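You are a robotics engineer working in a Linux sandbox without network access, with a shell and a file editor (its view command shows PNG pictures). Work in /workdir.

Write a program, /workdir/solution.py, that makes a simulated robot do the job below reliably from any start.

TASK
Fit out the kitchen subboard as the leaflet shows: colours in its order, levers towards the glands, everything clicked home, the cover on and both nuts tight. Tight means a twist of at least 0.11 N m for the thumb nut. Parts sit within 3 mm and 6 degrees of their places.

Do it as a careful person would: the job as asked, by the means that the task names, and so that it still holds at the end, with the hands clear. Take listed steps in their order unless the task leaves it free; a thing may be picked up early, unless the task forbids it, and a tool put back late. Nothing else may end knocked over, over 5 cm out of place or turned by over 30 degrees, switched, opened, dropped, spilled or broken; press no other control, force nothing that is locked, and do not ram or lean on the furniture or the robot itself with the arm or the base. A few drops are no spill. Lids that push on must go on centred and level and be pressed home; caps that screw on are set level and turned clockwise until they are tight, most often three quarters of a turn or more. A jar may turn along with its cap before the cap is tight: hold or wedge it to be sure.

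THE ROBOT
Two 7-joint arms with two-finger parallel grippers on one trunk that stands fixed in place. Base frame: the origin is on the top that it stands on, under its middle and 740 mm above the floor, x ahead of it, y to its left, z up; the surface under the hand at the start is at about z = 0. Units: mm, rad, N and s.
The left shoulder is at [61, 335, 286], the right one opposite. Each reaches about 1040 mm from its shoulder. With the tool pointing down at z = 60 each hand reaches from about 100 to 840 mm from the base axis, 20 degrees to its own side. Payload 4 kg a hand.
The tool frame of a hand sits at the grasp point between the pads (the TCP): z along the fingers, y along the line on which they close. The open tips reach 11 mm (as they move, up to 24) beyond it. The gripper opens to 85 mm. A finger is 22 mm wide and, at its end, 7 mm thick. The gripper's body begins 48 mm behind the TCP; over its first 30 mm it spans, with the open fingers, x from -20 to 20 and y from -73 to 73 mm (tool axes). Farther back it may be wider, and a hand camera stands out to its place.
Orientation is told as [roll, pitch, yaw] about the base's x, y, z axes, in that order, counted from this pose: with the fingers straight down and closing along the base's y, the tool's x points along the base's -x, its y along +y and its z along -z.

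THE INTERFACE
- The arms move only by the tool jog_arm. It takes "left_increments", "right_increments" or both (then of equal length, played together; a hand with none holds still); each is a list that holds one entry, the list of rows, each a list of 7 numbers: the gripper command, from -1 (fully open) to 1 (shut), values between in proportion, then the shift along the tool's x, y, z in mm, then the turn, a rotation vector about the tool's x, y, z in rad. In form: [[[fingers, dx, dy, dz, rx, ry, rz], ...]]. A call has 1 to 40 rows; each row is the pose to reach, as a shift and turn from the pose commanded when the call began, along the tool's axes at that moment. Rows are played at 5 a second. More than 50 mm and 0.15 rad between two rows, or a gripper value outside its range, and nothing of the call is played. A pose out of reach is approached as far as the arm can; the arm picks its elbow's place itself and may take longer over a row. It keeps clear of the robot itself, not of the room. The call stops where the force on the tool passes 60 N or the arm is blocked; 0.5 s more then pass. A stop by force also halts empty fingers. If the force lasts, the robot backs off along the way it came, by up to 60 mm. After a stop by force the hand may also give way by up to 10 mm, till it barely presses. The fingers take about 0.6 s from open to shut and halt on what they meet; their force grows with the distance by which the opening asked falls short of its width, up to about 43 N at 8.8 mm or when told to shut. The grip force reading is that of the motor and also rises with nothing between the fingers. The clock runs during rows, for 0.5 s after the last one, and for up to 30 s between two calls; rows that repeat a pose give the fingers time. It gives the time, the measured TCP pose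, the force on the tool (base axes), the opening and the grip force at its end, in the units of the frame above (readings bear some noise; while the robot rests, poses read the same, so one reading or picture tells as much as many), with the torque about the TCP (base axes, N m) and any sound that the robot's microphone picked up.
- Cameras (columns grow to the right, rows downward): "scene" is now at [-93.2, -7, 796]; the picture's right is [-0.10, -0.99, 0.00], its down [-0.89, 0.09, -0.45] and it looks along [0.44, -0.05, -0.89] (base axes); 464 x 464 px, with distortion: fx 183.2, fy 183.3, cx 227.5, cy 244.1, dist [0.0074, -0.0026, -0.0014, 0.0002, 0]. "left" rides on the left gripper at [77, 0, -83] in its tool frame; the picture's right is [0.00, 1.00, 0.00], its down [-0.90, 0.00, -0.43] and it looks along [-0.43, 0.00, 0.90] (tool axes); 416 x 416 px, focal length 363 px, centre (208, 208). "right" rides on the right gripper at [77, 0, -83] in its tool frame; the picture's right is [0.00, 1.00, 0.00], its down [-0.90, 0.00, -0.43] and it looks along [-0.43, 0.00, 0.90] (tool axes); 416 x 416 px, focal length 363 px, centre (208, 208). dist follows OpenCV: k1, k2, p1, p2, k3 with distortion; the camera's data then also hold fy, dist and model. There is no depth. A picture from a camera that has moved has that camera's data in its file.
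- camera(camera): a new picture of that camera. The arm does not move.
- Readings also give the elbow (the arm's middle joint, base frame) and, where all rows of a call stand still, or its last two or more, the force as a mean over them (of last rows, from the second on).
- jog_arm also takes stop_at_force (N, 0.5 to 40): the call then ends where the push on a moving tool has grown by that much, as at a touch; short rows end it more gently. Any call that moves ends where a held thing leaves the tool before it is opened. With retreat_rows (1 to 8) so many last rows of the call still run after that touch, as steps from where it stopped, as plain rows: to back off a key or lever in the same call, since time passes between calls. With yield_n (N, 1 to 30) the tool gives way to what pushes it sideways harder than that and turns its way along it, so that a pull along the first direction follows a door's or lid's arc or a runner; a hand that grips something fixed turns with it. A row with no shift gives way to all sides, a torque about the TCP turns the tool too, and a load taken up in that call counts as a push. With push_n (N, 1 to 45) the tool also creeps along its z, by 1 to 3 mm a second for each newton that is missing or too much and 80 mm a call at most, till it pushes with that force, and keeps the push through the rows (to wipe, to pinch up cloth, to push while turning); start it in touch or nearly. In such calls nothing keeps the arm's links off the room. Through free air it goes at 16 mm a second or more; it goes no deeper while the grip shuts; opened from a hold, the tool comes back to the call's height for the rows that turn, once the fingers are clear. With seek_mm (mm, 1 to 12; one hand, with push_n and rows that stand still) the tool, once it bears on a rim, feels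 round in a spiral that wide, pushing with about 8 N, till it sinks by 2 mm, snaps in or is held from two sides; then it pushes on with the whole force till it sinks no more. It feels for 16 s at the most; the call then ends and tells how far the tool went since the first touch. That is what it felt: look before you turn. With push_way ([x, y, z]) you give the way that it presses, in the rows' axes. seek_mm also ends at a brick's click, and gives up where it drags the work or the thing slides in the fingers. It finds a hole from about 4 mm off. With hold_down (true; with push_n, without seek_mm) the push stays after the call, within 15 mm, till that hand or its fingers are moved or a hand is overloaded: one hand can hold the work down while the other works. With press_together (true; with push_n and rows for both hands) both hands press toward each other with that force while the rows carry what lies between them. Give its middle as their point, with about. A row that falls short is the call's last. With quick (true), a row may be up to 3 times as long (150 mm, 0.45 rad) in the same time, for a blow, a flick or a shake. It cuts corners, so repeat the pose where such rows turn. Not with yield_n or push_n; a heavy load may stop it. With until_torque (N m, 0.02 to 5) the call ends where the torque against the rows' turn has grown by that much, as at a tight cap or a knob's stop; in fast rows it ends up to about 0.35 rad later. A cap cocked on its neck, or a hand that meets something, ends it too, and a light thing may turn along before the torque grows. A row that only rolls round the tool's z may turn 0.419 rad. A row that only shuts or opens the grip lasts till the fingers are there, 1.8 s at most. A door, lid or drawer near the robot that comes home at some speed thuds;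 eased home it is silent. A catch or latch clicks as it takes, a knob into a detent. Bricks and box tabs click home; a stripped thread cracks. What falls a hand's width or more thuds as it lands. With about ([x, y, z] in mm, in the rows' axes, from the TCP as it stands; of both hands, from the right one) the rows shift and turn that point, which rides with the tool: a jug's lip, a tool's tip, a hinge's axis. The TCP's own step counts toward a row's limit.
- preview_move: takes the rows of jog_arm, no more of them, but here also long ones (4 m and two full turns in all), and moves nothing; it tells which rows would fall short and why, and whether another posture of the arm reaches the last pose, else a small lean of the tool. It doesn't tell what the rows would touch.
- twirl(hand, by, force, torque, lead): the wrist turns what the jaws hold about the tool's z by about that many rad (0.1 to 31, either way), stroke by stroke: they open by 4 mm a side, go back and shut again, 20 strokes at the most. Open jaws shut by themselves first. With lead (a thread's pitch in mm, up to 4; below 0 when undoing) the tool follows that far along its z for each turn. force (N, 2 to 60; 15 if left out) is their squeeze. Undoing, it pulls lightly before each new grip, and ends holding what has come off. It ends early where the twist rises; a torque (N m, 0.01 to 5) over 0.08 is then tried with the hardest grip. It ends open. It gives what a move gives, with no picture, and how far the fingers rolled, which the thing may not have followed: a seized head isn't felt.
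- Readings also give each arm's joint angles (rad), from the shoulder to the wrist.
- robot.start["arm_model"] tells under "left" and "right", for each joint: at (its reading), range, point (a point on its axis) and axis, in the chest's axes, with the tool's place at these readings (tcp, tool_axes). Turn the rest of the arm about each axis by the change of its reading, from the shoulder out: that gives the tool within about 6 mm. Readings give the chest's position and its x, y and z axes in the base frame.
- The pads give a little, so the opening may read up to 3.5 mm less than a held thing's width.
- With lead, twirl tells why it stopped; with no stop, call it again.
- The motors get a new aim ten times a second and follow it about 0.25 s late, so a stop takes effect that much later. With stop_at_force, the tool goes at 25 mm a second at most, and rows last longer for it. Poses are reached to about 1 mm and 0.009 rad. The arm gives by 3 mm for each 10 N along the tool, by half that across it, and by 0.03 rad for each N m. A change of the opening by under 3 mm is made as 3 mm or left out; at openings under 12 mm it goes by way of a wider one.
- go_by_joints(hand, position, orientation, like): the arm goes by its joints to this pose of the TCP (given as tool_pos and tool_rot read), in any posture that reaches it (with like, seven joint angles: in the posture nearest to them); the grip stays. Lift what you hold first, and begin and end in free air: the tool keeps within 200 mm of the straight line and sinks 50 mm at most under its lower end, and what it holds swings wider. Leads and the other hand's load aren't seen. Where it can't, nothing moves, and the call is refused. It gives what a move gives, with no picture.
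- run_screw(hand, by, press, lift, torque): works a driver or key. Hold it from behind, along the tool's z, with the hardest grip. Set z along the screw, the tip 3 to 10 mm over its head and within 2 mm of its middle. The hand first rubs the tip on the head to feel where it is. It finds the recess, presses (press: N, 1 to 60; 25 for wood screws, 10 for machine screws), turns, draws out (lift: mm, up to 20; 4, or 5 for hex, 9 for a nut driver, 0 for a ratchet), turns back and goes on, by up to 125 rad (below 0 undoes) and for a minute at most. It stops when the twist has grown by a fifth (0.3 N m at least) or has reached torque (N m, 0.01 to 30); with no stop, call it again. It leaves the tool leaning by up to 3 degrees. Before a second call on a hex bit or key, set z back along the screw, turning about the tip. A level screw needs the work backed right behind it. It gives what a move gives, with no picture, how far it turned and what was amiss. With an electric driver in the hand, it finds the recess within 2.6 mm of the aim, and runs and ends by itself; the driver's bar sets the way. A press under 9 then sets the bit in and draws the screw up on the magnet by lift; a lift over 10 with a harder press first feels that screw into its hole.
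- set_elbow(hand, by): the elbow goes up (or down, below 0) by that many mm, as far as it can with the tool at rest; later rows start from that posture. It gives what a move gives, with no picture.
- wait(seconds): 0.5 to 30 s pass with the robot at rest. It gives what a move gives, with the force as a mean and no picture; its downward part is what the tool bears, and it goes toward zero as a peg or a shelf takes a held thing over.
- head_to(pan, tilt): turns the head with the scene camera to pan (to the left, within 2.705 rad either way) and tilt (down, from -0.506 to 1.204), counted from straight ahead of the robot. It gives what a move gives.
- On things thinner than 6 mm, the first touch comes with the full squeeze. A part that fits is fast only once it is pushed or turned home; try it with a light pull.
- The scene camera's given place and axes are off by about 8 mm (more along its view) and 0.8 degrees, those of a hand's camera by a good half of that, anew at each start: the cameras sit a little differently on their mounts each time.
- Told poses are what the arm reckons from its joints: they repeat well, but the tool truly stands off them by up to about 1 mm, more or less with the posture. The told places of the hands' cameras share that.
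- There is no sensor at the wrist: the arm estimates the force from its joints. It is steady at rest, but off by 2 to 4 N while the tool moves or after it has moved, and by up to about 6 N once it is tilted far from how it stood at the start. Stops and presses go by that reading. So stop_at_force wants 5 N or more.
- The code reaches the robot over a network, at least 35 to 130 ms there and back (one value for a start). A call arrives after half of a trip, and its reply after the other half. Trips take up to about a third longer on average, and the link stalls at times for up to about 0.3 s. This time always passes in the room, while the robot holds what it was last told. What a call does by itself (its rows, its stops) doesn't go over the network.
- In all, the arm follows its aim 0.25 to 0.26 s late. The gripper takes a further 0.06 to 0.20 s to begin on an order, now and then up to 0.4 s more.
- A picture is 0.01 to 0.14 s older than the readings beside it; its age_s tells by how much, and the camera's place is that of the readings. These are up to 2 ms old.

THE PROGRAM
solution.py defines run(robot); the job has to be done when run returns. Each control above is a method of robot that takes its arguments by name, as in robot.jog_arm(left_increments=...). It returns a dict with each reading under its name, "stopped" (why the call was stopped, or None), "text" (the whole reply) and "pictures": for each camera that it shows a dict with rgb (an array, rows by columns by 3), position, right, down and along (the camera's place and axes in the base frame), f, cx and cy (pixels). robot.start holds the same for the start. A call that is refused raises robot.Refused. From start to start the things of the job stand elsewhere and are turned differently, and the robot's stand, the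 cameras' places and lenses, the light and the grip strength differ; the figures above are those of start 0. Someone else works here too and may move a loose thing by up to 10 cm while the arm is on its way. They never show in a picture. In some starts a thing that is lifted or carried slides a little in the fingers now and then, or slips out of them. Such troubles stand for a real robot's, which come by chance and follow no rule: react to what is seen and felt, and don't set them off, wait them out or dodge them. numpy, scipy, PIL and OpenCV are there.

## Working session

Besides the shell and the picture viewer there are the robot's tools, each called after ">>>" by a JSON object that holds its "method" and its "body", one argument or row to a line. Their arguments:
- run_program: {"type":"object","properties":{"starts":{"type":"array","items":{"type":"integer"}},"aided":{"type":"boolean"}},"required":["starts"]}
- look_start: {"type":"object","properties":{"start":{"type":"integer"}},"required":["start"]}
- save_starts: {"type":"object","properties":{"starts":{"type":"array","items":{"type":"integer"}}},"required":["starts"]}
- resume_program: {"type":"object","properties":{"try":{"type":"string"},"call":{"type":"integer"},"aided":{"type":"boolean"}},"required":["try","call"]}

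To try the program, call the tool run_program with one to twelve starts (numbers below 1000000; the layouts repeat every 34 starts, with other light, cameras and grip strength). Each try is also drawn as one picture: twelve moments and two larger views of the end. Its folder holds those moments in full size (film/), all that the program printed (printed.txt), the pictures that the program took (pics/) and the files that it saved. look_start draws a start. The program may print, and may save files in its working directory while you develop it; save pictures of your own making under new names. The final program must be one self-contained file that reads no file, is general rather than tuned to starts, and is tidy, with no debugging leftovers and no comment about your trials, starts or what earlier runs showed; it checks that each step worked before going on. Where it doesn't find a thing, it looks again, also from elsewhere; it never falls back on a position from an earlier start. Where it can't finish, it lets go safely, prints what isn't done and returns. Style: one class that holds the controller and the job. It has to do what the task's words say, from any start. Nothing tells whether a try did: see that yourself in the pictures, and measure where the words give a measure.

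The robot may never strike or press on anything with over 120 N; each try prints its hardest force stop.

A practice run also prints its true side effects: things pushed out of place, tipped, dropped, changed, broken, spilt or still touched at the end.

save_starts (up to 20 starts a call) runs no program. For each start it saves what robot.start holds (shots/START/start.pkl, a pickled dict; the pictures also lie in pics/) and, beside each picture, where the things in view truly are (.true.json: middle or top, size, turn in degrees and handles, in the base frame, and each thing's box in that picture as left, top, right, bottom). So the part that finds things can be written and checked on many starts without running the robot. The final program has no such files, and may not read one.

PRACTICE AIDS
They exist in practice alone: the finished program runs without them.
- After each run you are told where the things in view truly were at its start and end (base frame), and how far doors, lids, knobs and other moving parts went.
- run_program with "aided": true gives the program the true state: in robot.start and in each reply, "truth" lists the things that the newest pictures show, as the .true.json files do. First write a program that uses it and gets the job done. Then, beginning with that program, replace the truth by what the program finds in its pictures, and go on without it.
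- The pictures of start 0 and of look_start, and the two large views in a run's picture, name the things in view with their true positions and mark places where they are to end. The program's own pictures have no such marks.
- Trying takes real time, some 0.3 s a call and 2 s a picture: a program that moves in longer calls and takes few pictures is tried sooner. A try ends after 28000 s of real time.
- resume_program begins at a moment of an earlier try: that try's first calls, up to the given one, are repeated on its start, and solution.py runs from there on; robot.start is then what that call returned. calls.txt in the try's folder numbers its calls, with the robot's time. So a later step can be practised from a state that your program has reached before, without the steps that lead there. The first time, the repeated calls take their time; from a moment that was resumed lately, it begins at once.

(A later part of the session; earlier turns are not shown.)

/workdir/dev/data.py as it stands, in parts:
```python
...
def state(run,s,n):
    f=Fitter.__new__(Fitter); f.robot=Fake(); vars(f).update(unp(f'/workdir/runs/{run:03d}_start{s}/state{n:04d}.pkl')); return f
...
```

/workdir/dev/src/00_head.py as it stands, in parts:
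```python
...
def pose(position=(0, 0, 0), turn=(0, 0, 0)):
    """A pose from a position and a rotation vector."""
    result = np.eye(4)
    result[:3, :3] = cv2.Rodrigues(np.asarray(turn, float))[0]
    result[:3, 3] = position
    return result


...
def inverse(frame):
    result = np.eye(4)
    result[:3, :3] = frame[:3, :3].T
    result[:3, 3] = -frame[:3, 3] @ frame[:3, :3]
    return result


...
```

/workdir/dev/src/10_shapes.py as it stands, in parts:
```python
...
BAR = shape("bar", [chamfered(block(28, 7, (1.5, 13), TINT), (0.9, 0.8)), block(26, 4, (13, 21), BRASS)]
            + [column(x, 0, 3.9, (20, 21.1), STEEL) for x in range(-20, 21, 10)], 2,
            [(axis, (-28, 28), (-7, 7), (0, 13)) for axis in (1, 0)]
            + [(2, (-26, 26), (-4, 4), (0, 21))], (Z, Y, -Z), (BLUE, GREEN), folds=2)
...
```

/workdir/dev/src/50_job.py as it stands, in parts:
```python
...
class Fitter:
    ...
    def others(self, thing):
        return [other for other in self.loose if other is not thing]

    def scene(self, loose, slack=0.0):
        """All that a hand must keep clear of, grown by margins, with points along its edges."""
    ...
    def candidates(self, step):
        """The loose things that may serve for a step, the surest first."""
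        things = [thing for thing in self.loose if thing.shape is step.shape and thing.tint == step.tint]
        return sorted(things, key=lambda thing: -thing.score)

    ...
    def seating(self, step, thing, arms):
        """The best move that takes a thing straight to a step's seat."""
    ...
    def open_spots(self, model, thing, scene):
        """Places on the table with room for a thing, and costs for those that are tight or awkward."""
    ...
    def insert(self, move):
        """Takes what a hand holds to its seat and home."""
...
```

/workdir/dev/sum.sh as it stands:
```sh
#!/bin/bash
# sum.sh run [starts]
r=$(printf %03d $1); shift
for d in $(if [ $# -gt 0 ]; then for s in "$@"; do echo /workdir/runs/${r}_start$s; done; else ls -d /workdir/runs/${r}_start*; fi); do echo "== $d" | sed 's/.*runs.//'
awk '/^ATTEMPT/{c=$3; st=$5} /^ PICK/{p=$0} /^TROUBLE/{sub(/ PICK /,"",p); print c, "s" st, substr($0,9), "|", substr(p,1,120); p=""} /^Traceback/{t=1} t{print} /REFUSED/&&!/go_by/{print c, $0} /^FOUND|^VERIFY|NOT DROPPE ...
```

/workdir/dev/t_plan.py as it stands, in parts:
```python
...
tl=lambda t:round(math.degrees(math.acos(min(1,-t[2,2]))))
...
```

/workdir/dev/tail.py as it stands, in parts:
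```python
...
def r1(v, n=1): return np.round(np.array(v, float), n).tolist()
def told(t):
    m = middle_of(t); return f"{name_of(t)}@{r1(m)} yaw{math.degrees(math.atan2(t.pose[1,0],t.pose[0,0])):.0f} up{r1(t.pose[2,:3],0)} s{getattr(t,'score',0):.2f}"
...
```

>>> {"method": "run_program", "body": {
  "starts": [34,35,37,38,39,43,50,53],
  "aided": true
}}

```text
start 34: the program ran to its end; ended at 980 s after 366 calls; force stops 0; side effects: none; picture: runs/020_start34/film.png
truly, at the start (base frame, mm): cable gland middle [116.0, -105.0, 10.0], turned -25.0 degrees; cable gland middle [201.0, -216.0, 10.0], turned 137.0 degrees; cable gland middle [320.0, -297.0, 10.0], turned 125.0 degrees; cable gland middle [147.0, -184.0, 10.0], turned -92.0 degrees; board cover middle [398.0, -449.0, 23.0], turned 4.0 degrees; red main switch middle [375.0, 322.0, 38.0], turned -90.0 degrees; black safety module middle [243.0, 367.0, 18.0], turned 101.0 degrees; green breaker middle [347.0, 216.0, 38.0], turned -102.0 degrees; green breaker middle [163.0, 143.0, 38.0], turned -78.0 degrees; blue breaker middle [396.0, 87.0, 38.0], turned -99.0 degrees; blue breaker middle [178.0, 263.0, 38.0], turned -108.0 degrees; blue breaker middle [406.0, 136.0, 38.0], turned -80.0 degrees; orange breaker middle [139.0, -32.0, 38.0], turned -89.0 degrees; yellow breaker middle [275.0, 164.0, 38.0], turned -93.0 degrees; yellow breaker middle [156.0, 84.0, 38.0], turned -102.0 degrees; end bracket middle [629.0, 242.0, 5.0], turned 102.0 degrees
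truly, at the end (base frame, mm): cable gland middle [116.0, -105.0, 10.0], turned -25.0 degrees; cable gland middle [201.0, -216.0, 10.0], turned 137.0 degrees; cable gland middle [320.0, -297.0, 10.0], turned 125.0 degrees; cable gland middle [147.0, -184.0, 10.0], turned -92.0 degrees; board cover middle [398.0, -449.0, 23.0], turned 4.0 degrees; red main switch middle [375.0, 322.0, 38.0], turned -90.0 degrees; black safety module middle [243.0, 367.0, 18.0], turned 101.0 degrees; green breaker middle [347.0, 216.0, 38.0], turned -102.0 degrees; green breaker middle [163.0, 143.0, 38.0], turned -78.0 degrees; blue breaker middle [396.0, 87.0, 38.0], turned -99.0 degrees; blue breaker middle [178.0, 263.0, 38.0], turned -108.0 degrees; blue breaker middle [406.0, 136.0, 38.0], turned -80.0 degrees; orange breaker middle [139.0, -32.0, 38.0], turned -89.0 degrees; yellow breaker middle [275.0, 164.0, 38.0], turned -93.0 degrees; yellow breaker middle [156.0, 84.0, 38.0], turned -102.0 degrees; end bracket middle [629.0, 242.0, 5.0], turned 102.0 degrees
Stopped: the blue bar couldn't be fitted. Not done: blue bar, green bar, gland, gland, gland, gland, red module, black module, green breaker, green breaker, blue breaker, blue breaker, blue breaker, orange breaker, yellow breaker, yellow breaker, end bracket, cover, thumb nut, thumb nut.
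left 20 troubles 2 calls 366 pictures 90 real 1423 cpu 268

start 35: the program ran to its end; ended at 825 s after 337 calls; force stops 0; side effects: none; picture: runs/020_start35/film.png
truly, at the start (base frame, mm): cable gland middle [183.0, 2.0, 10.0], turned 79.0 degrees; cable gland middle [210.0, 104.0, 10.0], turned 125.0 degrees; cable gland middle [152.0, -188.0, 10.0], turned 50.0 degrees; cable gland middle [116.0, 93.0, 10.0], turned 38.0 degrees; board cover middle [291.0, -455.0, 23.0], turned -24.0 degrees; red main switch middle [616.0, 257.0, 18.0], turned 165.0 degrees; black safety module middle [368.0, 384.0, 18.0], turned 132.0 degrees; green breaker middle [341.0, 210.0, 38.0], turned -90.0 degrees; green breaker middle [230.0, 162.0, 38.0], turned -90.0 degrees; blue breaker middle [424.0, 121.0, 38.0], turned -94.0 degrees; blue breaker middle [127.0, 195.0, 38.0], turned -89.0 degrees; blue breaker middle [461.0, 171.0, 38.0], turned -82.0 degrees; orange breaker middle [299.0, 113.0, 38.0], turned -99.0 degrees; yellow breaker middle [231.0, 260.0, 38.0], turned -106.0 degrees; yellow breaker middle [239.0, 201.0, 38.0], turned -83.0 degrees; end bracket middle [30.0, 141.0, 5.0], turned 123.0 degrees
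truly, at the end (base frame, mm): cable gland middle [183.0, 2.0, 10.0], turned 79.0 degrees; cable gland middle [210.0, 104.0, 10.0], turned 125.0 degrees; cable gland middle [152.0, -188.0, 10.0], turned 50.0 degrees; cable gland middle [116.0, 93.0, 10.0], turned 38.0 degrees; board cover middle [291.0, -455.0, 23.0], turned -24.0 degrees; red main switch middle [616.0, 257.0, 18.0], turned 165.0 degrees; black safety module middle [368.0, 384.0, 18.0], turned 132.0 degrees; green breaker middle [341.0, 210.0, 38.0], turned -90.0 degrees; green breaker middle [230.0, 162.0, 38.0], turned -90.0 degrees; blue breaker middle [424.0, 121.0, 38.0], turned -94.0 degrees; blue breaker middle [127.0, 195.0, 38.0], turned -89.0 degrees; blue breaker middle [461.0, 171.0, 38.0], turned -82.0 degrees; orange breaker middle [299.0, 113.0, 38.0], turned -99.0 degrees; yellow breaker middle [231.0, 260.0, 38.0], turned -106.0 degrees; yellow breaker middle [239.0, 201.0, 38.0], turned -83.0 degrees; end bracket middle [30.0, 141.0, 5.0], turned 123.0 degrees
Stopped: the blue bar couldn't be fitted. Not done: blue bar, green bar, gland, gland, gland, gland, red module, black module, green breaker, green breaker, blue breaker, blue breaker, blue breaker, orange breaker, yellow breaker, yellow breaker, end bracket, cover, thumb nut, thumb nut.
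left 20 troubles 0 calls 337 pictures 82 real 1154 cpu 160

start 37: the program ran to its end; ended at 2851 s after 984 calls; force stops 0; side effects: none; picture: runs/020_start37/film.png
truly, at the start (base frame, mm): cable gland middle [193.0, -70.0, 10.0], turned 58.0 degrees; cable gland middle [377.0, -218.0, 10.0], turned 64.0 degrees; cable gland middle [428.0, 108.0, 10.0], turned -69.0 degrees; cable gland middle [229.0, -244.0, 10.0], turned -7.0 degrees; board cover middle [385.0, -439.0, 23.0], turned 169.0 degrees; red main switch middle [420.0, 493.0, 18.0], turned -126.0 degrees; green breaker middle [344.0, 310.0, 38.0], turned -91.0 degrees; green breaker middle [120.0, 188.0, 38.0], turned -55.0 degrees; blue breaker middle [347.0, 202.0, 38.0], turned -84.0 degrees; blue breaker middle [198.0, 382.0, 38.0], turned -106.0 degrees; blue breaker middle [336.0, 248.0, 38.0], turned -98.0 degrees; orange breaker middle [146.0, 93.0, 38.0], turned -99.0 degrees; yellow breaker middle [370.0, 361.0, 38.0], turned -115.0 degrees; yellow breaker middle [168.0, 284.0, 38.0], turned -77.0 degrees; end bracket middle [559.0, 293.0, 5.0], turned 78.0 degrees; blue neutral bar middle [572.0, 397.0, 7.0], turned -163.0 degrees
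truly, at the end (base frame, mm): cable gland middle [239.0, -21.0, 20.0], turned -90.0 degrees; cable gland middle [238.0, 63.0, 20.0], turned -90.0 degrees; cable gland middle [238.0, -63.0, 20.0], turned -90.0 degrees; cable gland middle [239.0, 21.0, 20.0], turned -90.0 degrees; board cover middle [385.0, -439.0, 23.0], turned 169.0 degrees; red main switch middle [327.0, 90.0, 45.0], turned -90.0 degrees; black safety module middle [327.0, 54.0, 45.0], turned -90.0 degrees; green breaker middle [327.0, 27.0, 45.0], turned -90.0 degrees; green breaker middle [327.0, 9.0, 45.0], turned -90.0 degrees; blue breaker middle [327.0, -9.0, 45.0], turned -90.0 degrees; blue breaker middle [327.0, -27.0, 45.0], turned -91.0 degrees; blue breaker middle [327.0, -45.0, 45.0], turned -90.0 degrees; orange breaker middle [327.0, -63.0, 45.0], turned -90.0 degrees; yellow breaker middle [327.0, -81.0, 45.0], turned -90.0 degrees; yellow breaker middle [327.0, -99.0, 45.0], turned -90.0 degrees; end bracket middle [497.0, 31.0, 16.0], turned -7.0 degrees
left 4 troubles 11 calls 984 pictures 287 real 4062 cpu 1003

start 38: the program ran to its end; ended at 3640 s after 1564 calls; force stops 0; side effects: wb cover is still touched; picture: runs/020_start38/film.png
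truly, at the start (base frame, mm): cable gland middle [393.0, 115.0, 10.0], turned 107.0 degrees; cable gland middle [-21.0, 230.0, 10.0], turned 131.0 degrees; cable gland middle [182.0, -262.0, 10.0], turned 111.0 degrees; board cover middle [284.0, -513.0, 23.0], turned -66.0 degrees; red main switch middle [481.0, 301.0, 18.0], turned 166.0 degrees; black safety module middle [484.0, 436.0, 18.0], turned -146.0 degrees; green breaker middle [364.0, 256.0, 38.0], turned -76.0 degrees; green breaker middle [144.0, 204.0, 38.0], turned -104.0 degrees; blue breaker middle [317.0, 155.0, 38.0], turned -80.0 degrees; blue breaker middle [198.0, 331.0, 38.0], turned -99.0 degrees; blue breaker middle [273.0, 208.0, 38.0], turned -88.0 degrees; orange breaker middle [100.0, 135.0, 38.0], turned -99.0 degrees; yellow breaker middle [312.0, 305.0, 38.0], turned -84.0 degrees; yellow breaker middle [201.0, 253.0, 38.0], turned -98.0 degrees; end bracket middle [96.0, 18.0, 5.0], turned 159.0 degrees; blue neutral bar middle [235.0, 412.0, 7.0], turned -20.0 degrees
truly, at the end (base frame, mm): cable gland middle [189.0, 13.0, 20.0], turned 90.0 degrees; cable gland middle [188.0, -113.0, 20.0], turned 90.0 degrees; cable gland middle [189.0, -71.0, 20.0], turned 90.0 degrees; cable gland middle [188.0, -29.0, 20.0], turned -90.0 degrees; board cover middle [276.0, -54.0, 74.0], turned -90.0 degrees; red main switch middle [277.0, 40.0, 45.0], turned -90.0 degrees; black safety module middle [277.0, 4.0, 45.0], turned -90.0 degrees; green breaker middle [277.0, -23.0, 45.0], turned -90.0 degrees; green breaker middle [277.0, -41.0, 45.0], turned -90.0 degrees; blue breaker middle [277.0, -59.0, 45.0], turned -90.0 degrees; blue breaker middle [277.0, -95.0, 45.0], turned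 -90.0 degrees; blue breaker middle [277.0, -77.0, 45.0], turned -90.0 degrees; orange breaker middle [277.0, -113.0, 45.0], turned -90.0 degrees; yellow breaker middle [260.0, -149.0, 47.0], turned -90.0 degrees; yellow breaker middle [277.0, -131.0, 45.0], turned -90.0 degrees; end bracket middle [277.0, -163.0, 24.0], turned -90.0 degrees
left 3 troubles 25 calls 1564 pictures 336 real 4856 cpu 638

start 39: the program ran to its end; ended at 2902 s after 1038 calls; force stops 0; side effects: none; picture: runs/020_start39/film.png
truly, at the start (base frame, mm): cable gland middle [161.0, -44.0, 10.0], turned -76.0 degrees; cable gland middle [227.0, -384.0, 10.0], turned -131.0 degrees; cable gland middle [106.0, -62.0, 10.0], turned -93.0 degrees; cable gland middle [491.0, -266.0, 10.0], turned 143.0 degrees; board cover middle [449.0, -522.0, 23.0], turned 109.0 degrees; red main switch middle [543.0, 406.0, 18.0], turned -112.0 degrees; black safety module middle [81.0, 219.0, 18.0], turned 169.0 degrees; green breaker middle [360.0, 210.0, 38.0], turned -85.0 degrees; green breaker middle [130.0, 126.0, 38.0], turned -90.0 degrees; blue breaker middle [359.0, 93.0, 38.0], turned -94.0 degrees; blue breaker middle [252.0, 279.0, 38.0], turned -126.0 degrees; blue breaker middle [322.0, 149.0, 38.0], turned -71.0 degrees; orange breaker middle [255.0, 82.0, 38.0], turned -94.0 degrees; yellow breaker middle [356.0, 295.0, 38.0], turned -74.0 degrees; yellow breaker middle [194.0, 180.0, 38.0], turned -78.0 degrees; end bracket middle [571.0, 272.0, 5.0], turned -156.0 degrees
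truly, at the end (base frame, mm): cable gland middle [239.0, -37.0, 20.0], turned -90.0 degrees; cable gland middle [239.0, -121.0, 20.0], turned 90.0 degrees; cable gland middle [239.0, -79.0, 20.0], turned -90.0 degrees; cable gland middle [239.0, -163.0, 20.0], turned -90.0 degrees; board cover middle [231.0, -249.0, 53.0], turned 127.0 degrees; red main switch middle [327.0, -10.0, 45.0], turned -90.0 degrees; black safety module middle [327.0, -46.0, 45.0], turned -90.0 degrees; green breaker middle [327.0, -73.0, 45.0], turned -90.0 degrees; green breaker middle [327.0, -91.0, 45.0], turned -90.0 degrees; blue breaker middle [327.0, -127.0, 45.0], turned -90.0 degrees; blue breaker middle [327.0, -145.0, 45.0], turned -90.0 degrees; blue breaker middle [327.0, -109.0, 45.0], turned -90.0 degrees; orange breaker middle [327.0, -163.0, 45.0], turned -90.0 degrees; yellow breaker middle [327.0, -181.0, 45.0], turned -90.0 degrees; yellow breaker middle [337.0, -199.0, 47.0], turned -90.0 degrees; blue neutral bar middle [389.0, -58.0, 29.0], turned 90.0 degrees
Stopped: no cover was found. Not done: cover, thumb nut, thumb nut.
left 3 troubles 7 calls 1038 pictures 297 real 4225 cpu 1077

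start 43: the program ran to its end; ended at 1626 s after 528 calls; force stops 0; side effects: none; picture: runs/020_start43/film.png
truly, at the start (base frame, mm): cable gland middle [191.0, -285.0, 10.0], turned -41.0 degrees; cable gland middle [435.0, -472.0, 10.0], turned -74.0 degrees; board cover middle [259.0, -718.0, 23.0], turned -140.0 degrees; red main switch middle [391.0, 160.0, 18.0], turned 53.0 degrees; black safety module middle [678.0, -11.0, 18.0], turned 87.0 degrees; green breaker middle [391.0, 14.0, 38.0], turned -78.0 degrees; green breaker middle [212.0, -46.0, 38.0], turned -97.0 degrees; blue breaker middle [345.0, -102.0, 38.0], turned -78.0 degrees; blue breaker middle [194.0, 52.0, 38.0], turned -96.0 degrees; blue breaker middle [368.0, -57.0, 38.0], turned -86.0 degrees; orange breaker middle [142.0, -150.0, 38.0], turned -88.0 degrees; yellow breaker middle [432.0, 65.0, 38.0], turned -97.0 degrees; yellow breaker middle [202.0, -3.0, 38.0], turned -92.0 degrees; end bracket middle [447.0, -197.0, 5.0], turned -18.0 degrees; blue neutral bar middle [533.0, -58.0, 7.0], turned -162.0 degrees; green earth bar middle [99.0, 78.0, 7.0], turned 149.0 degrees
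truly, at the end (base frame, mm): cable gland middle [244.0, -363.0, 19.0], turned 166.0 degrees; cable gland middle [239.0, -237.0, 20.0], turned -90.0 degrees; cable gland middle [239.0, -279.0, 20.0], turned 90.0 degrees; cable gland middle [239.0, -321.0, 20.0], turned -90.0 degrees; board cover middle [259.0, -718.0, 23.0], turned -140.0 degrees; red main switch middle [391.0, 160.0, 18.0], turned 53.0 degrees; green breaker middle [391.0, 14.0, 38.0], turned -78.0 degrees; green breaker middle [547.0, 40.0, 38.0], turned -120.0 degrees; blue breaker middle [345.0, -102.0, 38.0], turned -78.0 degrees; blue breaker middle [194.0, 52.0, 38.0], turned -96.0 degrees; blue breaker middle [368.0, -57.0, 38.0], turned -86.0 degrees; orange breaker middle [142.0, -150.0, 38.0], turned -88.0 degrees; yellow breaker middle [589.0, 161.0, 38.0], turned -120.0 degrees; yellow breaker middle [202.0, -3.0, 38.0], turned -92.0 degrees; end bracket middle [447.0, -197.0, 5.0], turned -18.0 degrees; blue neutral bar middle [389.0, -258.0, 29.0], turned 90.0 degrees
left 15 troubles 8 calls 528 pictures 176 real 2288 cpu 615

start 50: the program ran to its end; ended at 2300 s after 1028 calls; force stops 0; side effects: wb stop is still touched; picture: runs/020_start50/film.png
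truly, at the start (base frame, mm): cable gland middle [437.0, 159.0, 10.0], turned -129.0 degrees; cable gland middle [44.0, -155.0, 10.0], turned -144.0 degrees; board cover middle [413.0, -551.0, 23.0], turned 51.0 degrees; red main switch middle [329.0, 373.0, 18.0], turned -63.0 degrees; black safety module middle [470.0, 233.0, 18.0], turned 90.0 degrees; green breaker middle [366.0, 204.0, 38.0], turned -87.0 degrees; green breaker middle [188.0, 154.0, 38.0], turned -80.0 degrees; blue breaker middle [334.0, 93.0, 38.0], turned -64.0 degrees; blue breaker middle [343.0, 295.0, 38.0], turned -92.0 degrees; blue breaker middle [355.0, 144.0, 38.0], turned -90.0 degrees; orange breaker middle [207.0, 96.0, 38.0], turned -105.0 degrees; yellow breaker middle [359.0, 243.0, 38.0], turned -89.0 degrees; yellow breaker middle [254.0, 257.0, 38.0], turned -91.0 degrees; end bracket middle [428.0, 85.0, 5.0], turned -170.0 degrees; blue neutral bar middle [647.0, 252.0, 7.0], turned 172.0 degrees; green earth bar middle [464.0, 393.0, 7.0], turned 132.0 degrees
truly, at the end (base frame, mm): cable gland middle [239.0, -163.0, 20.0], turned -90.0 degrees; cable gland middle [239.0, -79.0, 20.0], turned 90.0 degrees; cable gland middle [239.0, -121.0, 20.0], turned -90.0 degrees; cable gland middle [239.0, -37.0, 20.0], turned 90.0 degrees; board cover middle [413.0, -551.0, 23.0], turned 51.0 degrees; red main switch middle [327.0, -10.0, 45.0], turned -90.0 degrees; black safety module middle [327.0, -46.0, 45.0], turned -90.0 degrees; green breaker middle [327.0, -73.0, 45.0], turned -90.0 degrees; green breaker middle [327.0, -91.0, 45.0], turned -90.0 degrees; blue breaker middle [327.0, -145.0, 45.0], turned -90.0 degrees; blue breaker middle [327.0, -127.0, 45.0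], turned -90.0 degrees; blue breaker middle [327.0, -109.0, 45.0], turned -90.0 degrees; orange breaker middle [327.0, -163.0, 45.0], turned -90.0 degrees; yellow breaker middle [327.0, -181.0, 45.0], turned -90.0 degrees; yellow breaker middle [327.0, -199.0, 45.0], turned -90.0 degrees; end bracket middle [326.0, -213.0, 29.0], turned 91.0 degrees
left 4 troubles 11 calls 1027 pictures 225 real 3213 cpu 416

start 53: the program ran to its end; ended at 4183 s after 1436 calls; force stops 1, the hardest at 60 N; side effects: none; picture: runs/020_start53/film.png
truly, at the start (base frame, mm): cable gland middle [296.0, -89.0, 10.0], turned -30.0 degrees; cable gland middle [224.0, -183.0, 10.0], turned -60.0 degrees; cable gland middle [199.0, 41.0, 10.0], turned -94.0 degrees; cable gland middle [184.0, 115.0, 10.0], turned 109.0 degrees; board cover middle [409.0, -305.0, 23.0], turned 52.0 degrees; red main switch middle [465.0, 624.0, 18.0], turned 23.0 degrees; black safety module middle [120.0, 602.0, 18.0], turned 112.0 degrees; green breaker middle [361.0, 412.0, 38.0], turned -86.0 degrees; green breaker middle [175.0, 354.0, 38.0], turned -96.0 degrees; blue breaker middle [373.0, 306.0, 38.0], turned -85.0 degrees; blue breaker middle [249.0, 492.0, 38.0], turned -94.0 degrees; blue breaker middle [391.0, 367.0, 38.0], turned -79.0 degrees; orange breaker middle [115.0, 187.0, 38.0], turned -54.0 degrees; yellow breaker middle [352.0, 459.0, 38.0], turned -83.0 degrees; yellow breaker middle [165.0, 402.0, 38.0], turned -107.0 degrees; end bracket middle [278.0, 303.0, 5.0], turned 64.0 degrees
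truly, at the end (base frame, mm): cable gland middle [238.0, 80.0, 20.0], turned 90.0 degrees; cable gland middle [239.0, 37.0, 20.0], turned -90.0 degrees; cable gland middle [239.0, 163.0, 20.0], turned -90.0 degrees; board cover middle [328.0, 100.0, 53.0], turned -90.0 degrees; red main switch middle [327.0, 190.0, 45.0], turned -90.0 degrees; black safety module middle [327.0, 154.0, 45.0], turned -90.0 degrees; green breaker middle [327.0, 127.0, 45.0], turned -90.0 degrees; green breaker middle [327.0, 109.0, 45.0], turned -90.0 degrees; blue breaker middle [327.0, 73.0, 45.0], turned -90.0 degrees; blue breaker middle [327.0, 55.0, 45.0], turned -90.0 degrees; blue breaker middle [327.0, 91.0, 45.0], turned -90.0 degrees; orange breaker middle [327.0, 37.0, 45.0], turned -90.0 degrees; yellow breaker middle [327.0, 19.0, 45.0], turned -90.0 degrees; yellow breaker middle [327.0, 1.0, 45.0], turned -90.0 degrees; thumb nut middle [391.0, -16.0, 70.0], turned 157.0 degrees; thumb nut middle [263.0, 216.0, 70.0], turned -144.0 degrees
left 0 troubles 14 calls 1436 pictures 371 real 5441 cpu 921
```

```bash
cd /workdir; for s in 34 35; do grep -E '^ PICK|^TROUBLE|^DROP' runs/020_start$s/log.txt | cut -c1-150 | head -9; echo; done; dev/sum.sh 20 37 43 | cut -c1-170
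```

```text
 PICK left blue bar@[443.5, 383.3, 6.9] yaw-168 up[-0.0, 1.0, 0.0] s0.44 w56 tilt 30>60 cost 171 open 72 to [149.0, -521.0, 1.0]
 PICK right blue bar@[149.1, -520.5, 9.3] yaw-30 up[0.0, 0.0, 1.0] s1.00 w14 tilt 15>15 cost 19 open 30 SEAT
DROP 77 blue bar
TROUBLE the blue bar slipped out
 PICK left blue bar@[297.3, -151.2, 9.9] yaw96 up[0.0, 1.0, 0.0] s0.56 w56 tilt 1>0 cost 117 open 72 to [476.0, -4.0, 8.0]
 PICK right gland@[403.4, -233.7, 17.1] yaw-85 up[1.0, -0.0, -0.0] s0.35 w21 tilt 11>11 cost 36 open 32 ROUGH
TROUBLE the fingers missed the gland
 PICK right blue bar@[467.7, 0.7, 7.2] yaw-120 up[0.0, 1.0, 0.0] s0.74 w21 tilt 0>0 cost 111 open 37 to [478.0, -199.0, 8.0]
 PICK right blue bar@[467.7, -199.2, 6.1] yaw-90 up[-0.0, 1.0, 0.0] s1.00 w21 tilt 0>0 cost 109 open 37 to [476.0, -4.0, 8.0]

 PICK left blue bar@[472.4, 251.5, 7.0] yaw83 up[-0.0, 1.0, -0.0] s0.58 w21 tilt 0>0 cost 110 open 37 to [577.0, 119.0, 9.0]
 PICK left blue bar@[588.0, 119.2, 6.9] yaw90 up[-0.0, 1.0, 0.0] s1.00 w21 tilt 3>3 cost 111 open 37 to [428.0, 290.0, 9.0]
 PICK left blue bar@[428.2, 279.5, 6.7] yaw0 up[-0.0, 1.0, 0.0] s1.00 w56 tilt 3>3 cost 111 open 72 to [588.0, 130.0, 9.0]
 PICK left blue bar@[588.0, 119.2, 6.9] yaw0 up[-0.0, 1.0, 0.0] s1.00 w21 tilt 15>15 cost 118 open 37 to [428.0, 290.0, 9.0]
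 PICK left blue bar@[428.2, 279.5, 6.7] yaw0 up[-0.0, 1.0, 0.0] s1.00 w21 tilt 3>3 cost 108 open 37 to [577.0, 119.0, 9.0]
 PICK left blue bar@[588.0, 119.2, 6.9] yaw90 up[-0.0, 1.0, 0.0] s1.00 w21 tilt 3>3 cost 111 open 37 to [428.0, 290.0, 9.0]
 PICK left blue bar@[428.2, 279.5, 6.7] yaw0 up[-0.0, 1.0, 0.0] s1.00 w21 tilt 3>3 cost 108 open 37 to [577.0, 119.0, 9.0]
 PICK left blue bar@[588.0, 119.2, 6.9] yaw90 up[-0.0, 1.0, 0.0] s1.00 w21 tilt 3>3 cost 111 open 37 to [428.0, 290.0, 9.0]
 PICK left blue bar@[428.2, 279.5, 6.7] yaw0 up[-0.0, 1.0, 0.0] s1.00 w21 tilt 3>3 cost 108 open 37 to [577.0, 119.0, 9.0]

020_start37
173 s4 the gland slipped out | left gland@[193.4,-70,9.8] yaw58 up[0,0,1] s0.56 w11 tilt 3>3 cost 5 open 27 SEAT
   FOUND 8 views ['gland@[284,62,9.4] yaw-125 up[0,1,0] s0.46 STRAY'] 
   FOUND 1 views ['gland@[388,-219,5.5] yaw151 up[0,1,0] s0.65'] 
321 s6 the red module slipped out | right red module@[347.5,-260,37.6] yaw-90 up[0,0,1] s1.00 w36 tilt 3>3 cost 5 open 52 SEAT
   FOUND 8 views ['red module@[289,66,27] yaw180 up[1,0,0] s0.48 STRAY'] 
   FOUND 1 views ['red module@[386,-260,38] yaw60 up[0,0,1] s0.58'] 
479 s11 the blue breaker slipped out | right blue breaker@[335,247,38] yaw-98 up[0,0,1] s0.57 w45 tilt 0>0 cost 10 open 61 SEAT
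   FOUND 8 views ['blue breaker@[471,123,16.2] yaw-153 up[1,0,0] s0.39 STRAY'] 
   FOUND 1 views ['blue breaker@[348,260,8.8] yaw168 up[1,0,0] s0.67'] 
635 s15 the yellow breaker slipped out | right yellow breaker@[167,283,37.9] yaw-76 up[0,0,1] s0.56 w45 tilt 15>15 cost 18 open 61 SEAT
   FOUND 29 views ['end bracket@[697.9,111,17] yaw174 up[0,0,1] s0.37','end bracket@[690,41,26] yaw-6 up[0,1,0] s0.34','yellow breaker@[457.8,-124,42.5] yaw-10 up[0,1,0] 
765 s16 the end bracket slipped out | left end bracket@[558,293,5] yaw78 up[1,0,0] s0.65 w52 tilt 60>30 cost 51 open 68 SEAT
   FOUND 17 views ['thumb nut@[477,-20,8] yaw22 up[0,0,1] s0.50','end bracket@[497.4,31,15.3] yaw173 up[1,0,1] s0.20 STRAY'] 
817 s16 no way to take hold of the end bracket was found | 
   FOUND 16 views ['end bracket@[497,31,15.2] yaw173 up[1,0,1] s0.22 STRAY'] 
850 s16 no way to take hold of the end bracket was found | 
   FOUND 16 views ['end bracket@[497,31,15.4] yaw173 up[1,0,1] s0.21 STRAY'] 
883 s16 no way to take hold of the end bracket was found | 
   FOUND 16 views ['end bracket@[497,31,15.6] yaw174 up[1,0,1] s0.24 STRAY'] 
917 s16 no way to take hold of the end bracket was found | 
   FOUND 16 views ['end bracket@[497,31,15.6] yaw173 up[1,0,1] s0.20 STRAY'] 
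950 s16 no way to take hold of the end bracket was found | 
   FOUND 16 views ['end bracket@[497,31,15.4] yaw174 up[1,0,1] s0.24 STRAY'] 
984 s16 no way to take hold of the end bracket was found | 
020_start43
166 s3 the gland slipped out | left gland@[213,-462,10] yaw90 up[0,0,1] s0.73 w11 tilt 22>22 cost 18 open 27 SEAT
   FOUND 1 views ['thumb nut@[239,-366,12.9] yaw73 up[1,0,0] s0.34','gland@[236,-23,14] yaw16 up[1,0,0] s0.46'] 
273 s5 the gland wasn't where it had been | left gland@[236,-23,14] yaw16 up[1,0,0] s0.46 w20 tilt 38>53 cost 81 open 36 to [512,-129,8]
   FOUND 16 views ['end bracket@[238,-250,17] yaw1 up[0,0,1] s0.37','gland@[377,-155,31.8] yaw161 up[1,0,0] s0.12 STRAY'] 
312 s5 the fingers missed the gland | right gland@[377,-155,31.8] yaw161 up[1,0,0] s0.12 w11 tilt 10>23 cost 27 open 27 to [507,-30,16
   FOUND 29 views ['gland@[239.1,-321,19.8] yaw90 up[0,0,1] s0.19 STRAY'] 
382 s5 no way to take hold of the gland was found | 
   FOUND 16 views ['gland@[250,-423.6,26] yaw-91 up[0,1,0] s0.15 STRAY'] 
417 s5 no way to take hold of the gland was found | 
   FOUND 16 views ['gland@[253,-433,19.6] yaw-0 up[0,0,1] s0.13 STRAY'] 
453 s5 no way to take hold of the gland was found | 
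   FOUND 16 views ['gland@[238,-279,20] yaw90 up[0,0,1] s0.15 STRAY'] 
486 s5 no way to take hold of the gland was found | 
   FOUND 16 views ['gland@[254,-428,24.5] yaw3 up[0,-1,-1] s0.17 STRAY'] 
520 s5 the fingers missed the gland | left gland@[254,-428,24.5] yaw3 up[0,-1,-1] s0.17 w20 tilt 54>60 cost 67 open 31 to [552,-89,16]
```

```bash
cd /workdir; dev/sum.sh 20 38 39 50 53 | cut -c1-190; grep -h -E '^ PICK' runs/01[89]_start*/log.txt | grep ' bar@' | grep -v SEAT | sed -E 's/.*(up[^s]*) s[0-9.]* /\1 /' | cut -c1-60 | sed 's/\.0//g' | head -30
```

```text
020_start38
80 s0 the blue bar wasn't where it had been | right blue bar@[456,-390,10.3] yaw60 up[0,0,1] s1.00 w14 tilt 0>0 cost 13 open 30 SEAT
   FOUND 1 views ['blue bar@[458,-391,10.6] yaw60 up[0,0,1] s0.57'] 
88 s0 the blue bar has toppled in the fingers | right blue bar@[458,-391,10.6] yaw60 up[0,0,1] s0.57 w14 tilt 0>0 cost 11 open 30 SEAT
   FOUND 1 views ['blue bar@[457,172,10.5] yaw90 up[0,0,1] s0.52'] 
170 s1 the green bar slipped out | right green bar@[456,-470,10.2] yaw0 up[0,0,1] s1.00 w14 tilt 0>0 cost 14 open 30 SEAT
   FOUND 8 views ['green bar@[303,-80,13.2] yaw-89 up[0,1,0] s0.59 STRAY'] 
   FOUND 1 views ['green bar@[457,169,10.6] yaw150 up[0,0,1] s0.47'] 
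284 s4 the gland slipped out | right gland@[-21,230.8,10] yaw132 up[0,0,1] s0.58 w11 tilt 8>7 cost 9 open 27 SEAT
   FOUND 1 views ['gland@[230,128,14] yaw127 up[1,0,0] s0.45'] 
296 s4 the gland couldn't be taken as planned | left gland@[182,-262,10] yaw112 up[0,0,1] s0.72 w11 tilt 8>8 cost 12 open 27 SEAT
321 s5 the gland slipped out | right gland@[230,128,14] yaw127 up[1,0,0] s0.45 w11 tilt 3>3 cost 25 open 27 to [417,-60,16]
   FOUND 1 views ['gland@[308,125,10] yaw149 up[0,0,1] s0.50','end bracket@[188,9,17] yaw-1 up[0,0,1] s0.34'] 
337 s5 the gland couldn't be taken as planned | right gland@[308,125,10] yaw149 up[0,0,1] s0.50 w11 tilt 45>45 cost 62 open 18.5 to [417,-70,2]
354 s5 the gland slipped out | right gland@[309,126,10] yaw144 up[0,0,1] s0.55 w11 tilt 7>7 cost 7 open 27 SEAT
   FOUND 1 views ['gland@[164.7,-73,5.5] yaw-103 up[0,1,0] s0.60'] 
430 s6 the red module slipped out | left red module@[480.8,300,17.8] yaw120 up[1,0,0] s0.72 w45 tilt 3>3 cost 41 open 61 to [576,210,20.
   FOUND 1 views ['red module@[482,298.2,17.8] yaw-110 up[1,0,0] s0.68'] 
528 s9 the green breaker slipped out | right green breaker@[144,204.3,38.1] yaw-104 up[0,0,1] s0.66 w45 tilt 15>15 cost 19 open 61 SEAT
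   FOUND 1 views ['green breaker@[409,-85,8.8] yaw-52 up[-1,0,0] s0.68'] 
543 s9 the green breaker slipped out | right green breaker@[409,-85,8.8] yaw-52 up[-1,0,0] s0.68 w67 tilt 0>0 cost 29 open 83 ROUGH
   FOUND 1 views ['green breaker@[408,-87,8.8] yaw140 up[-1,0,0] s0.68'] 
   FOUND 1 views ['green breaker@[417,209,8.7] yaw176 up[-1,0,0] s0.67'] 
612 s10 the blue breaker slipped out | right blue breaker@[272,207,38] yaw-89 up[0,0,1] s0.61 w45 tilt 0>0 cost 12 open 61 SEAT
   FOUND 1 views ['blue breaker@[115,-64,8.7] yaw-157 up[1,0,0] s0.66','thumb nut@[37,-159.4,8] yaw-8 up[0,0,1] s0.62'] 
670 s11 the blue breaker couldn't be taken as planned | left blue breaker@[497,249,8.9] yaw-90 up[1,0,0] s1.00 w45 tilt 60>30 cost 47 open 61 SEAT
774 s15 the yellow breaker slipped out | right yellow breaker@[311,304,38] yaw-84 up[0,0,1] s0.66 w45 tilt 0>0 cost 12 open 61 SEAT
   FOUND 2 views ['yellow breaker@[11,-125,8.7] yaw-139 up[-1,0,0] s0.68','thumb nut@[47,-177,8] yaw7 up[0,0,1] s0.62'] 
792 s15 the yellow breaker couldn't be taken as planned | left yellow breaker@[11,-125,8.7] yaw-139 up[-1,0,0] s0.68 w45 tilt 38>52 cost 53 open 61 to [458,250
   VERIFY 911 end bracket True 1
   VERIFY 921 gland False 4
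   FOUND 17 views ['gland@[324,5,57] yaw-103 up[1,0,-1] s0.13 STRAY'] 
956 s16 the fingers missed the gland | left gland@[324,5,57] yaw-103 up[1,0,-1] s0.13 w20 tilt 37>3 cost 34 open 36 to [418,220,16]
   FOUND 16 views ['gland@[280,-170,45.9] yaw8 up[1,0,-1] s0.20 STRAY'] 
1009 s16 the fingers missed the gland | right gland@[280,-170,45.9] yaw8 up[1,0,-1] s0.20 w20 tilt 63>23 cost 70 open 31 to [468,210,8]
   FOUND 18 views ['gland@[254,-178.2,32.6] yaw160 up[1,0,-1] s0.20 STRAY'] 
1054 s16 the fingers missed the gland | left gland@[254,-178.2,32.6] yaw160 up[1,0,-1] s0.20 w20 tilt 48>15 cost 47 open 27.5 to [428,210,16.
   FOUND 8 views ['gland@[188,11,18.7] yaw87 up[0,0,1] s0.29 STRAY'] 
   FOUND 1 views ['gland@[458,208,10] yaw151 up[0,0,1] s0.53'] 
1120 s17 the cover didn't go in | right cover@[283,-512,23] yaw114 up[0,0,1] s0.73 w10 tilt 3>3 cost 7 open 26 SEAT
   FOUND 1 views ['cover@[417,329,22.9] yaw90 up[0,0,1] s0.68'] 
1187 s17 the cover didn't go in | left cover@[417,329,22.9] yaw90 up[0,0,1] s0.68 w10 tilt 0>0 cost 6 open 26 SEAT
   FOUND 1 views ['cover@[415,328,23] yaw60 up[0,0,1] s0.64'] 
1255 s17 the cover didn't go in | left cover@[415,328,23] yaw60 up[0,0,1] s0.64 w10 tilt 0>0 cost 4 open 26 SEAT
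   FOUND 1 views ['cover@[418,372,22.9] yaw60 up[0,0,1] s0.64'] 
1320 s17 the cover didn't go in | left cover@[418,372,22.9] yaw60 up[0,0,1] s0.64 w10 tilt 0>0 cost 4 open 26 SEAT
   FOUND 1 views ['cover@[418,331,22.9] yaw90 up[0,0,1] s0.65'] 
1385 s17 the cover didn't go in | left cover@[418,331,22.9] yaw90 up[0,0,1] s0.65 w10 tilt 0>0 cost 4 open 26 SEAT
   FOUND 1 views ['cover@[416,328,23] yaw60 up[0,0,1] s0.65'] 
1449 s17 the cover didn't go in | left cover@[416,328,23] yaw60 up[0,0,1] s0.65 w10 tilt 0>0 cost 4 open 26 SEAT
   FOUND 1 views ['cover@[419.1,333,23] yaw60 up[0,0,1] s0.63'] 
1512 s17 the cover didn't go in | left cover@[419.1,333,23] yaw60 up[0,0,1] s0.63 w10 tilt 0>0 cost 4 open 26 SEAT
020_start39
65 s0 the blue bar slipped out | right blue bar@[586,-320,10.1] yaw90 up[0,0,1] s1.00 w14 tilt 0>0 cost 13 open 30 SEAT
   FOUND 8 views ['blue bar@[288.3,-75,10.8] yaw112 up[0,1,0] s0.63 STRAY'] 
   FOUND 1 views ['blue bar@[586,-320,7] yaw30 up[0,1,0] s0.48'] 
272 s5 the fingers missed the gland | right gland@[491.7,-266,9.7] yaw143 up[0,0,1] s0.72 w11 tilt 23>23 cost 19 open 27 SEAT
   FOUND 1 views ['gland@[548,-266,10] yaw149 up[0,0,1] s0.69'] 
515 s14 the yellow breaker slipped out | right yellow breaker@[193,179,37.9] yaw-78 up[0,0,1] s0.61 w45 tilt 0>0 cost 10 open 61 SEAT
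   FOUND 2 views ['yellow breaker@[535,-315,8.7] yaw73 up[-1,0,0] s0.68'] 
627 s16 the end bracket slipped out | left end bracket@[467,279,16.5] yaw60 up[0,0,1] s1.00 w52 tilt 0>0 cost 19 open 68 SEAT
   FOUND 1 views ['end bracket@[441,-89,5] yaw7 up[1,0,0] s0.64'] 
   VERIFY 705 end bracket True 1
707 s17 the cover slipped out | right cover@[447,-522,23] yaw109 up[0,0,1] s0.65 w10 tilt 0>0 cost 6 open 26 SEAT
   FOUND 68 views ['thumb nut@[399,-233,14.8] yaw-88 up[1,0,0] s0.17 STRAY'] missing ['cover']
707 s17 no cover was found | 
   FOUND 68 views ['thumb nut@[176,-230,8] yaw-3 up[0,0,1] s0.36'] missing ['cover']
707 s17 no cover was found | 
020_start50
66 s0 the fingers missed the blue bar | left blue bar@[646,251,7.1] yaw174 up[0,1,0] s0.48 w56 tilt 60>30 cost 65 open 72 to [466,-320,3
   FOUND 3 views ['blue bar@[608,292,7.1] yaw170 up[0,1,0] s0.56'] 
233 s5 the gland slipped out | left gland@[436,158,10] yaw51 up[0,0,1] s0.57 w11 tilt 0>0 cost 11 open 22 SEAT
   FOUND 1 views ['gland@[179,-93,5.5] yaw-78 up[0,1,0] s0.49'] 
432 s11 the blue breaker slipped out | right blue breaker@[333.7,92,38.4] yaw-64 up[0,0,1] s0.55 w45 tilt 0>0 cost 10 open 61 SEAT
   FOUND 13 views ['blue breaker@[-26,91,8.8] yaw-98 up[-1,0,0] s0.59'] 
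542 s13 the orange breaker slipped out | right orange breaker@[206,95,38.4] yaw-105 up[0,0,1] s0.59 w45 tilt 0>0 cost 10 open 61 SEAT
   FOUND 8 views ['orange breaker@[330,-202,28.6] yaw104 up[1,0,0] s0.45 STRAY'] 
   FOUND 1 views ['orange breaker@[507,279,38] yaw-90 up[0,0,1] s0.56'] 
688 s16 the end bracket slipped out | left end bracket@[507,279,17.4] yaw60 up[0,0,1] s1.00 w52 tilt 0>0 cost 19 open 68 SEAT
   FOUND 2 views ['end bracket@[-19,-185,17] yaw63 up[0,0,1] s0.50'] 
707 s16 the end bracket didn't go in | left end bracket@[-19,-185,17] yaw63 up[0,0,1] s0.50 w52 tilt 3>3 cost 24 open 68 SEAT
   FOUND 1 views ['end bracket@[387,159,17] yaw30 up[0,0,1] s0.44'] 
770 s16 the end bracket wasn't where it had been | left end bracket@[387,159,17] yaw30 up[0,0,1] s0.44 w52 tilt 0>0 cost 19 open 68 SEAT
   FOUND 1 views ['end bracket@[388,160,17] yaw29 up[0,0,1] s0.46'] 
774 s16 the end bracket didn't go in | left end bracket@[388,160,17] yaw29 up[0,0,1] s0.46 w52 tilt 0>0 cost 19 open 68 SEAT
   FOUND 3 views ['end bracket@[386,159,17] yaw29 up[0,0,1] s0.46'] 
843 s16 the end bracket didn't go in | left end bracket@[386,159,17] yaw29 up[0,0,1] s0.46 w52 tilt 0>0 cost 19 open 68 SEAT
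   FOUND 1 views ['end bracket@[386,159,17] yaw90 up[0,0,1] s0.55'] 
908 s16 the end bracket didn't go in | left end bracket@[386,159,17] yaw90 up[0,0,1] s0.55 w52 tilt 0>0 cost 19 open 68 SEAT
   FOUND 1 views ['end bracket@[387,160.8,17] yaw148 up[0,0,1] s0.43'] 
971 s16 the end bracket didn't go in | left end bracket@[387,160.8,17] yaw148 up[0,0,1] s0.43 w52 tilt 0>0 cost 19 open 68 SEAT
020_start53
95 s0 the blue bar slipped out | right blue bar@[586,-360,10.7] yaw180 up[0,0,1] s1.00 w14 tilt 0>0 cost 11 open 30 SEAT
   FOUND 1 views ['blue bar@[582,-424,7] yaw162 up[0,1,0] s0.48'] 
122 s0 the blue bar slipped out | right blue bar@[306,-200,10.8] yaw30 up[0,0,1] s1.00 w14 tilt 7>8 cost 13 open 30 SEAT
   FOUND 3 views ['blue bar@[312,-228,7.1] yaw63 up[0,1,0] s0.53'] 
177 s0 the blue bar slipped out | right blue bar@[306,-200,10.8] yaw30 up[0,0,1] s1.00 w14 tilt 7>8 cost 13 open 30 SEAT
   FOUND 8 views ['blue bar@[370,62,22.5] yaw149 up[0,1,0] s0.47 STRAY'] 
   FOUND 3 views ['blue bar@[545,-160,7] yaw60 up[0,1,0] s0.49'] 
331 s2 the gland slipped out | right gland@[184,115,10] yaw110 up[0,0,1] s0.79 w11 tilt 0>0 cost 7 open 27 SEAT
   FOUND 8 views ['gland@[267,64,8.8] yaw107 up[0,1,0] s0.44 STRAY'] 
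   FOUND 3 views ['gland@[586,-320,10] yaw1 up[0,0,1] s0.39'] 
537 s7 the black module slipped out | left black module@[306,-160,17.9] yaw-150 up[1,0,0] s1.00 w45 tilt 45>45 cost 53 open 61 to [548,439,
   FOUND 1 views ['black module@[322,-159,17.8] yaw-112 up[1,0,0] s0.67'] 
685 s12 the blue breaker slipped out | left blue breaker@[244,492,38.1] yaw-93 up[0,0,1] s0.58 w45 tilt 3>3 cost 14 open 61 SEAT
   FOUND 16 views ['blue breaker@[319,123,91.7] yaw178 up[-1,0,0] s0.21 STRAY'] 
   FOUND 3 views ['blue breaker@[307,-161,38] yaw-60 up[0,0,1] s0.47'] 
774 s13 the orange breaker slipped out | right orange breaker@[114,186,38.6] yaw-54 up[0,0,1] s0.60 w45 tilt 0>0 cost 10 open 61 SEAT
   FOUND 8 views ['orange breaker@[269,36,49.8] yaw-103 up[0,1,0] s0.29 STRAY'] 
   FOUND 3 views ['orange breaker@[306,-159,38] yaw0 up[0,0,1] s0.53'] 
867 s15 the yellow breaker slipped out | left yellow breaker@[165,402,38] yaw-107 up[0,0,1] s0.65 w45 tilt 30>30 cost 37 open 61 SEAT
   FOUND 1 views ['yellow breaker@[462,3,8.8] yaw-159 up[-1,0,0] s0.57','thumb nut@[449,77,8] yaw-5 up[0,0,1] s0.47'] 
956 s16 the end bracket slipped out | left end bracket@[306,-160,17.2] yaw180 up[0,0,1] s1.00 w52 tilt 0>0 cost 19 open 68 SEAT
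   FOUND 16 views ['end bracket@[271,-22,19.8] yaw90 up[1,0,1] s0.19 STRAY'] 
1009 s16 the end bracket slipped out | left end bracket@[271,-22,19.8] yaw90 up[1,0,1] s0.19 w53 tilt 0>0 cost 36 open 69 ROUGH
   FOUND 16 views ['end bracket@[282,-21,20.8] yaw91 up[1,0,1] s0.16 STRAY'] 
   FOUND 1 views ['end bracket@[267,-200,17] yaw29 up[0,0,1] s0.54'] 
1094 s17 the cover slipped out | left cover@[408,-304,23.4] yaw52 up[0,0,1] s0.61 w10 tilt 0>0 cost 5 open 26 SEAT
   FOUND 16 views ['cover@[205,208,50.4] yaw-106 up[0,0,1] s0.22 STRAY'] 
   FOUND 1 views ['cover@[427,-360,23.1] yaw120 up[0,0,1] s0.57'] 
1180 s18 the thumb nut slipped out | right thumb nut@[200,-97,8.1] yaw-32 up[0,0,1] s0.65 w25 tilt 3>3 cost 13 open 41 SEAT
   FOUND 16 views ['thumb nut@[290,102,73.9] yaw102 up[1,0,0] s0.17 STRAY'] 
   FOUND 10 views ['thumb nut@[386,-161,12.8] yaw-178 up[1,0,0] s0.41'] 
1259 s18 the thumb nut wasn't where it had been | right thumb nut@[449,75,8] yaw-8 up[0,0,1] s0.47 w25 tilt 0>0 cost 9 open 41 SEAT
   FOUND 25 views ['thumb nut@[447,75,10.1] yaw154 up[1,0,1] s0.29 STRAY'] 
   FOUND 1 views ['thumb nut@[267,-159,8] yaw20 up[0,0,1] s0.49'] 
1366 s19 the thumb nut slipped out | left thumb nut@[266.4,-160,8.3] yaw180 up[0,0,1] s1.00 w25 tilt 0>0 cost 9 open 41 SEAT
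   FOUND 8 views ['thumb nut@[324,-26,73.8] yaw-51 up[1,0,1] s0.44 STRAY'] 
   FOUND 1 views ['thumb nut@[386,-199,8] yaw10 up[0,0,1] s0.64'] 
up[-0, 1, -0] w56 tilt 30>60 cost 57 open 72 to [547
up[-0, 1, -0] w21 tilt 0>0 cost 33 open 37 to [513, 
up[-0, 1, 0] w56 tilt 30>60 cost 61 open 72 to [508,
up[0, 1, 0] w21 tilt 0>0 cost 41 open 28.5 to [396, 
up[-0, 1, 0] w56 tilt 30>60 cost 79 open 72 to [259,
up[-0, 1, 0] w21 tilt 3>3 cost 42 open 37 to [226, 1
up[-0, 1, 0] w56 tilt 30>60 cost 75 open 72 to [259,
up[0, 1, -0] w21 tilt 0>0 cost 33 open 37 to [396, -
up[-0, 1, 0] w56 tilt 30>60 cost 79 open 72 to [259,
up[-0, 1, 0] w21 tilt 3>3 cost 42 open 37 to [226, 1
up[-0, 1, 0] w56 tilt 30>60 cost 75 open 72 to [259,
up[-0, 1, -0] w56 tilt 38>52 cost 69 open 72 to [587
up[-0, 1, 0] w56 tilt 37>52 cost 70 open 72 to [587,
up[0, 1, 0] w56 tilt 37>52 cost 70 open 67 to [587, 
up[0, 1, -0] w21 tilt 0>0 cost 36 open 37 to [457, 1
up[-0, 1, 0] w56 tilt 45>45 cost 66 open 72 to [587,
up[0, 1, 0] w56 tilt 45>45 cost 64 open 72 to [428, 
up[0, 1, 0] w56 tilt 30>60 cost 71 open 72 to [588, 
up[-0, 1, 0] w56 tilt 30>60 cost 57 open 72 to [547,
up[-0, 1, 0] w56 tilt 30>60 cost 62 open 72 to [227,
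up[-0, 1, 0] w56 tilt 30>60 cost 74 open 72 to [587,
up[0, 1, -0] w56 tilt 30>60 cost 112 open 72 to [17,
up[-0, 1, 0] w21 tilt 0>0 cost 40 open 37 to [547, 2
up[-0, 1, 0] w56 tilt 60>30 cost 72 open 72 to [497,
up[0, 1, -0] w21 tilt 3>3 cost 47 open 37 to [451, 2
up[-0, 1, 0] w56 tilt 30>60 cost 67 open 72 to [497,
up[0, 1, -0] w21 tilt 0>0 cost 39 open 37 to [467, -
up[-0, 1, 0] w56 tilt 45>45 cost 64 open 72 to [267,
up[-0, 1, 0] w21 tilt 0>0 cost 37 open 37 to [467, -
up[-0, 1, 0] w56 tilt 45>45 cost 66 open 72 to [267,
```

```bash
cd /workdir/dev; export OMP_NUM_THREADS=1
ls ../runs/020_start35/state* | head -3; cat > /tmp/t1.py <<'E'
import sys; sys.path.insert(0,'/workdir/dev')
from t_plan import *
n=int(sorted(glob.glob('/workdir/runs/020_start35/state*'))[1][-8:-4])
f=state(20,35,n); st=f.steps[0]; print(r1(f.enclosure.pose[:3,3]), r1(inverse(f.enclosure.pose)@f.leaflet.pose)[:2])
for a in f.arms:
    m=f.seating(st,None,[a]); print(a.hand, m and (m.width,tl(m.put.tool),m.cost))
th=f.candidates(st)[0]; print(told(th))
sc=f.scene(f.others(th)); sp,c=f.open_spots(BAR,th,sc); print(len(sp),np.sort(c)[:20].round(0)); print(sp[np.argsort(c)[:10]].round(0))
E
python3 /tmp/t1.py; cd ..; grep -n -E '^ATTEMPT|^ PICK|TROUBLE|VERIFY|DROP' runs/020_start39/log.txt | awk -F: '$1>900' | grep -A14 'call 515' | cut -c1-140
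```

```text
../runs/020_start35/state0054.pkl
../runs/020_start35/state0070.pkl
../runs/020_start35/state0084.pkl
[327.6, -100.3, -0.2] [[1.0, 0.0, 0.0, 61.2], [-0.0, 1.0, 0.0, 160.4]]
left (np.int64(14), 0, 10.528269193111779)
right (np.int64(14), 0, 12.667576265739196)
blue bar@[588.0, 119.2, 6.9] yaw90 up[-0.0, 1.0, 0.0] s1.00
109 [12. 12. 14. 16. 16. 16. 16. 17. 17. 17. 18. 19. 19. 19. 20. 21. 21. 21. 22. 22.]
[[ 428.  280.    2.]
 [ 468.  239.    2.]
 [ 388.  280.    2.]
 [ 268.  320.    2.]
 [ 508.  239.    2.]
 [ 427. -320.    2.]
 [ 387. -320.    2.]
 [ 428.  240.    2.]
 [ 228.  360.    1.]
 [ 428.  320.    2.]]
```

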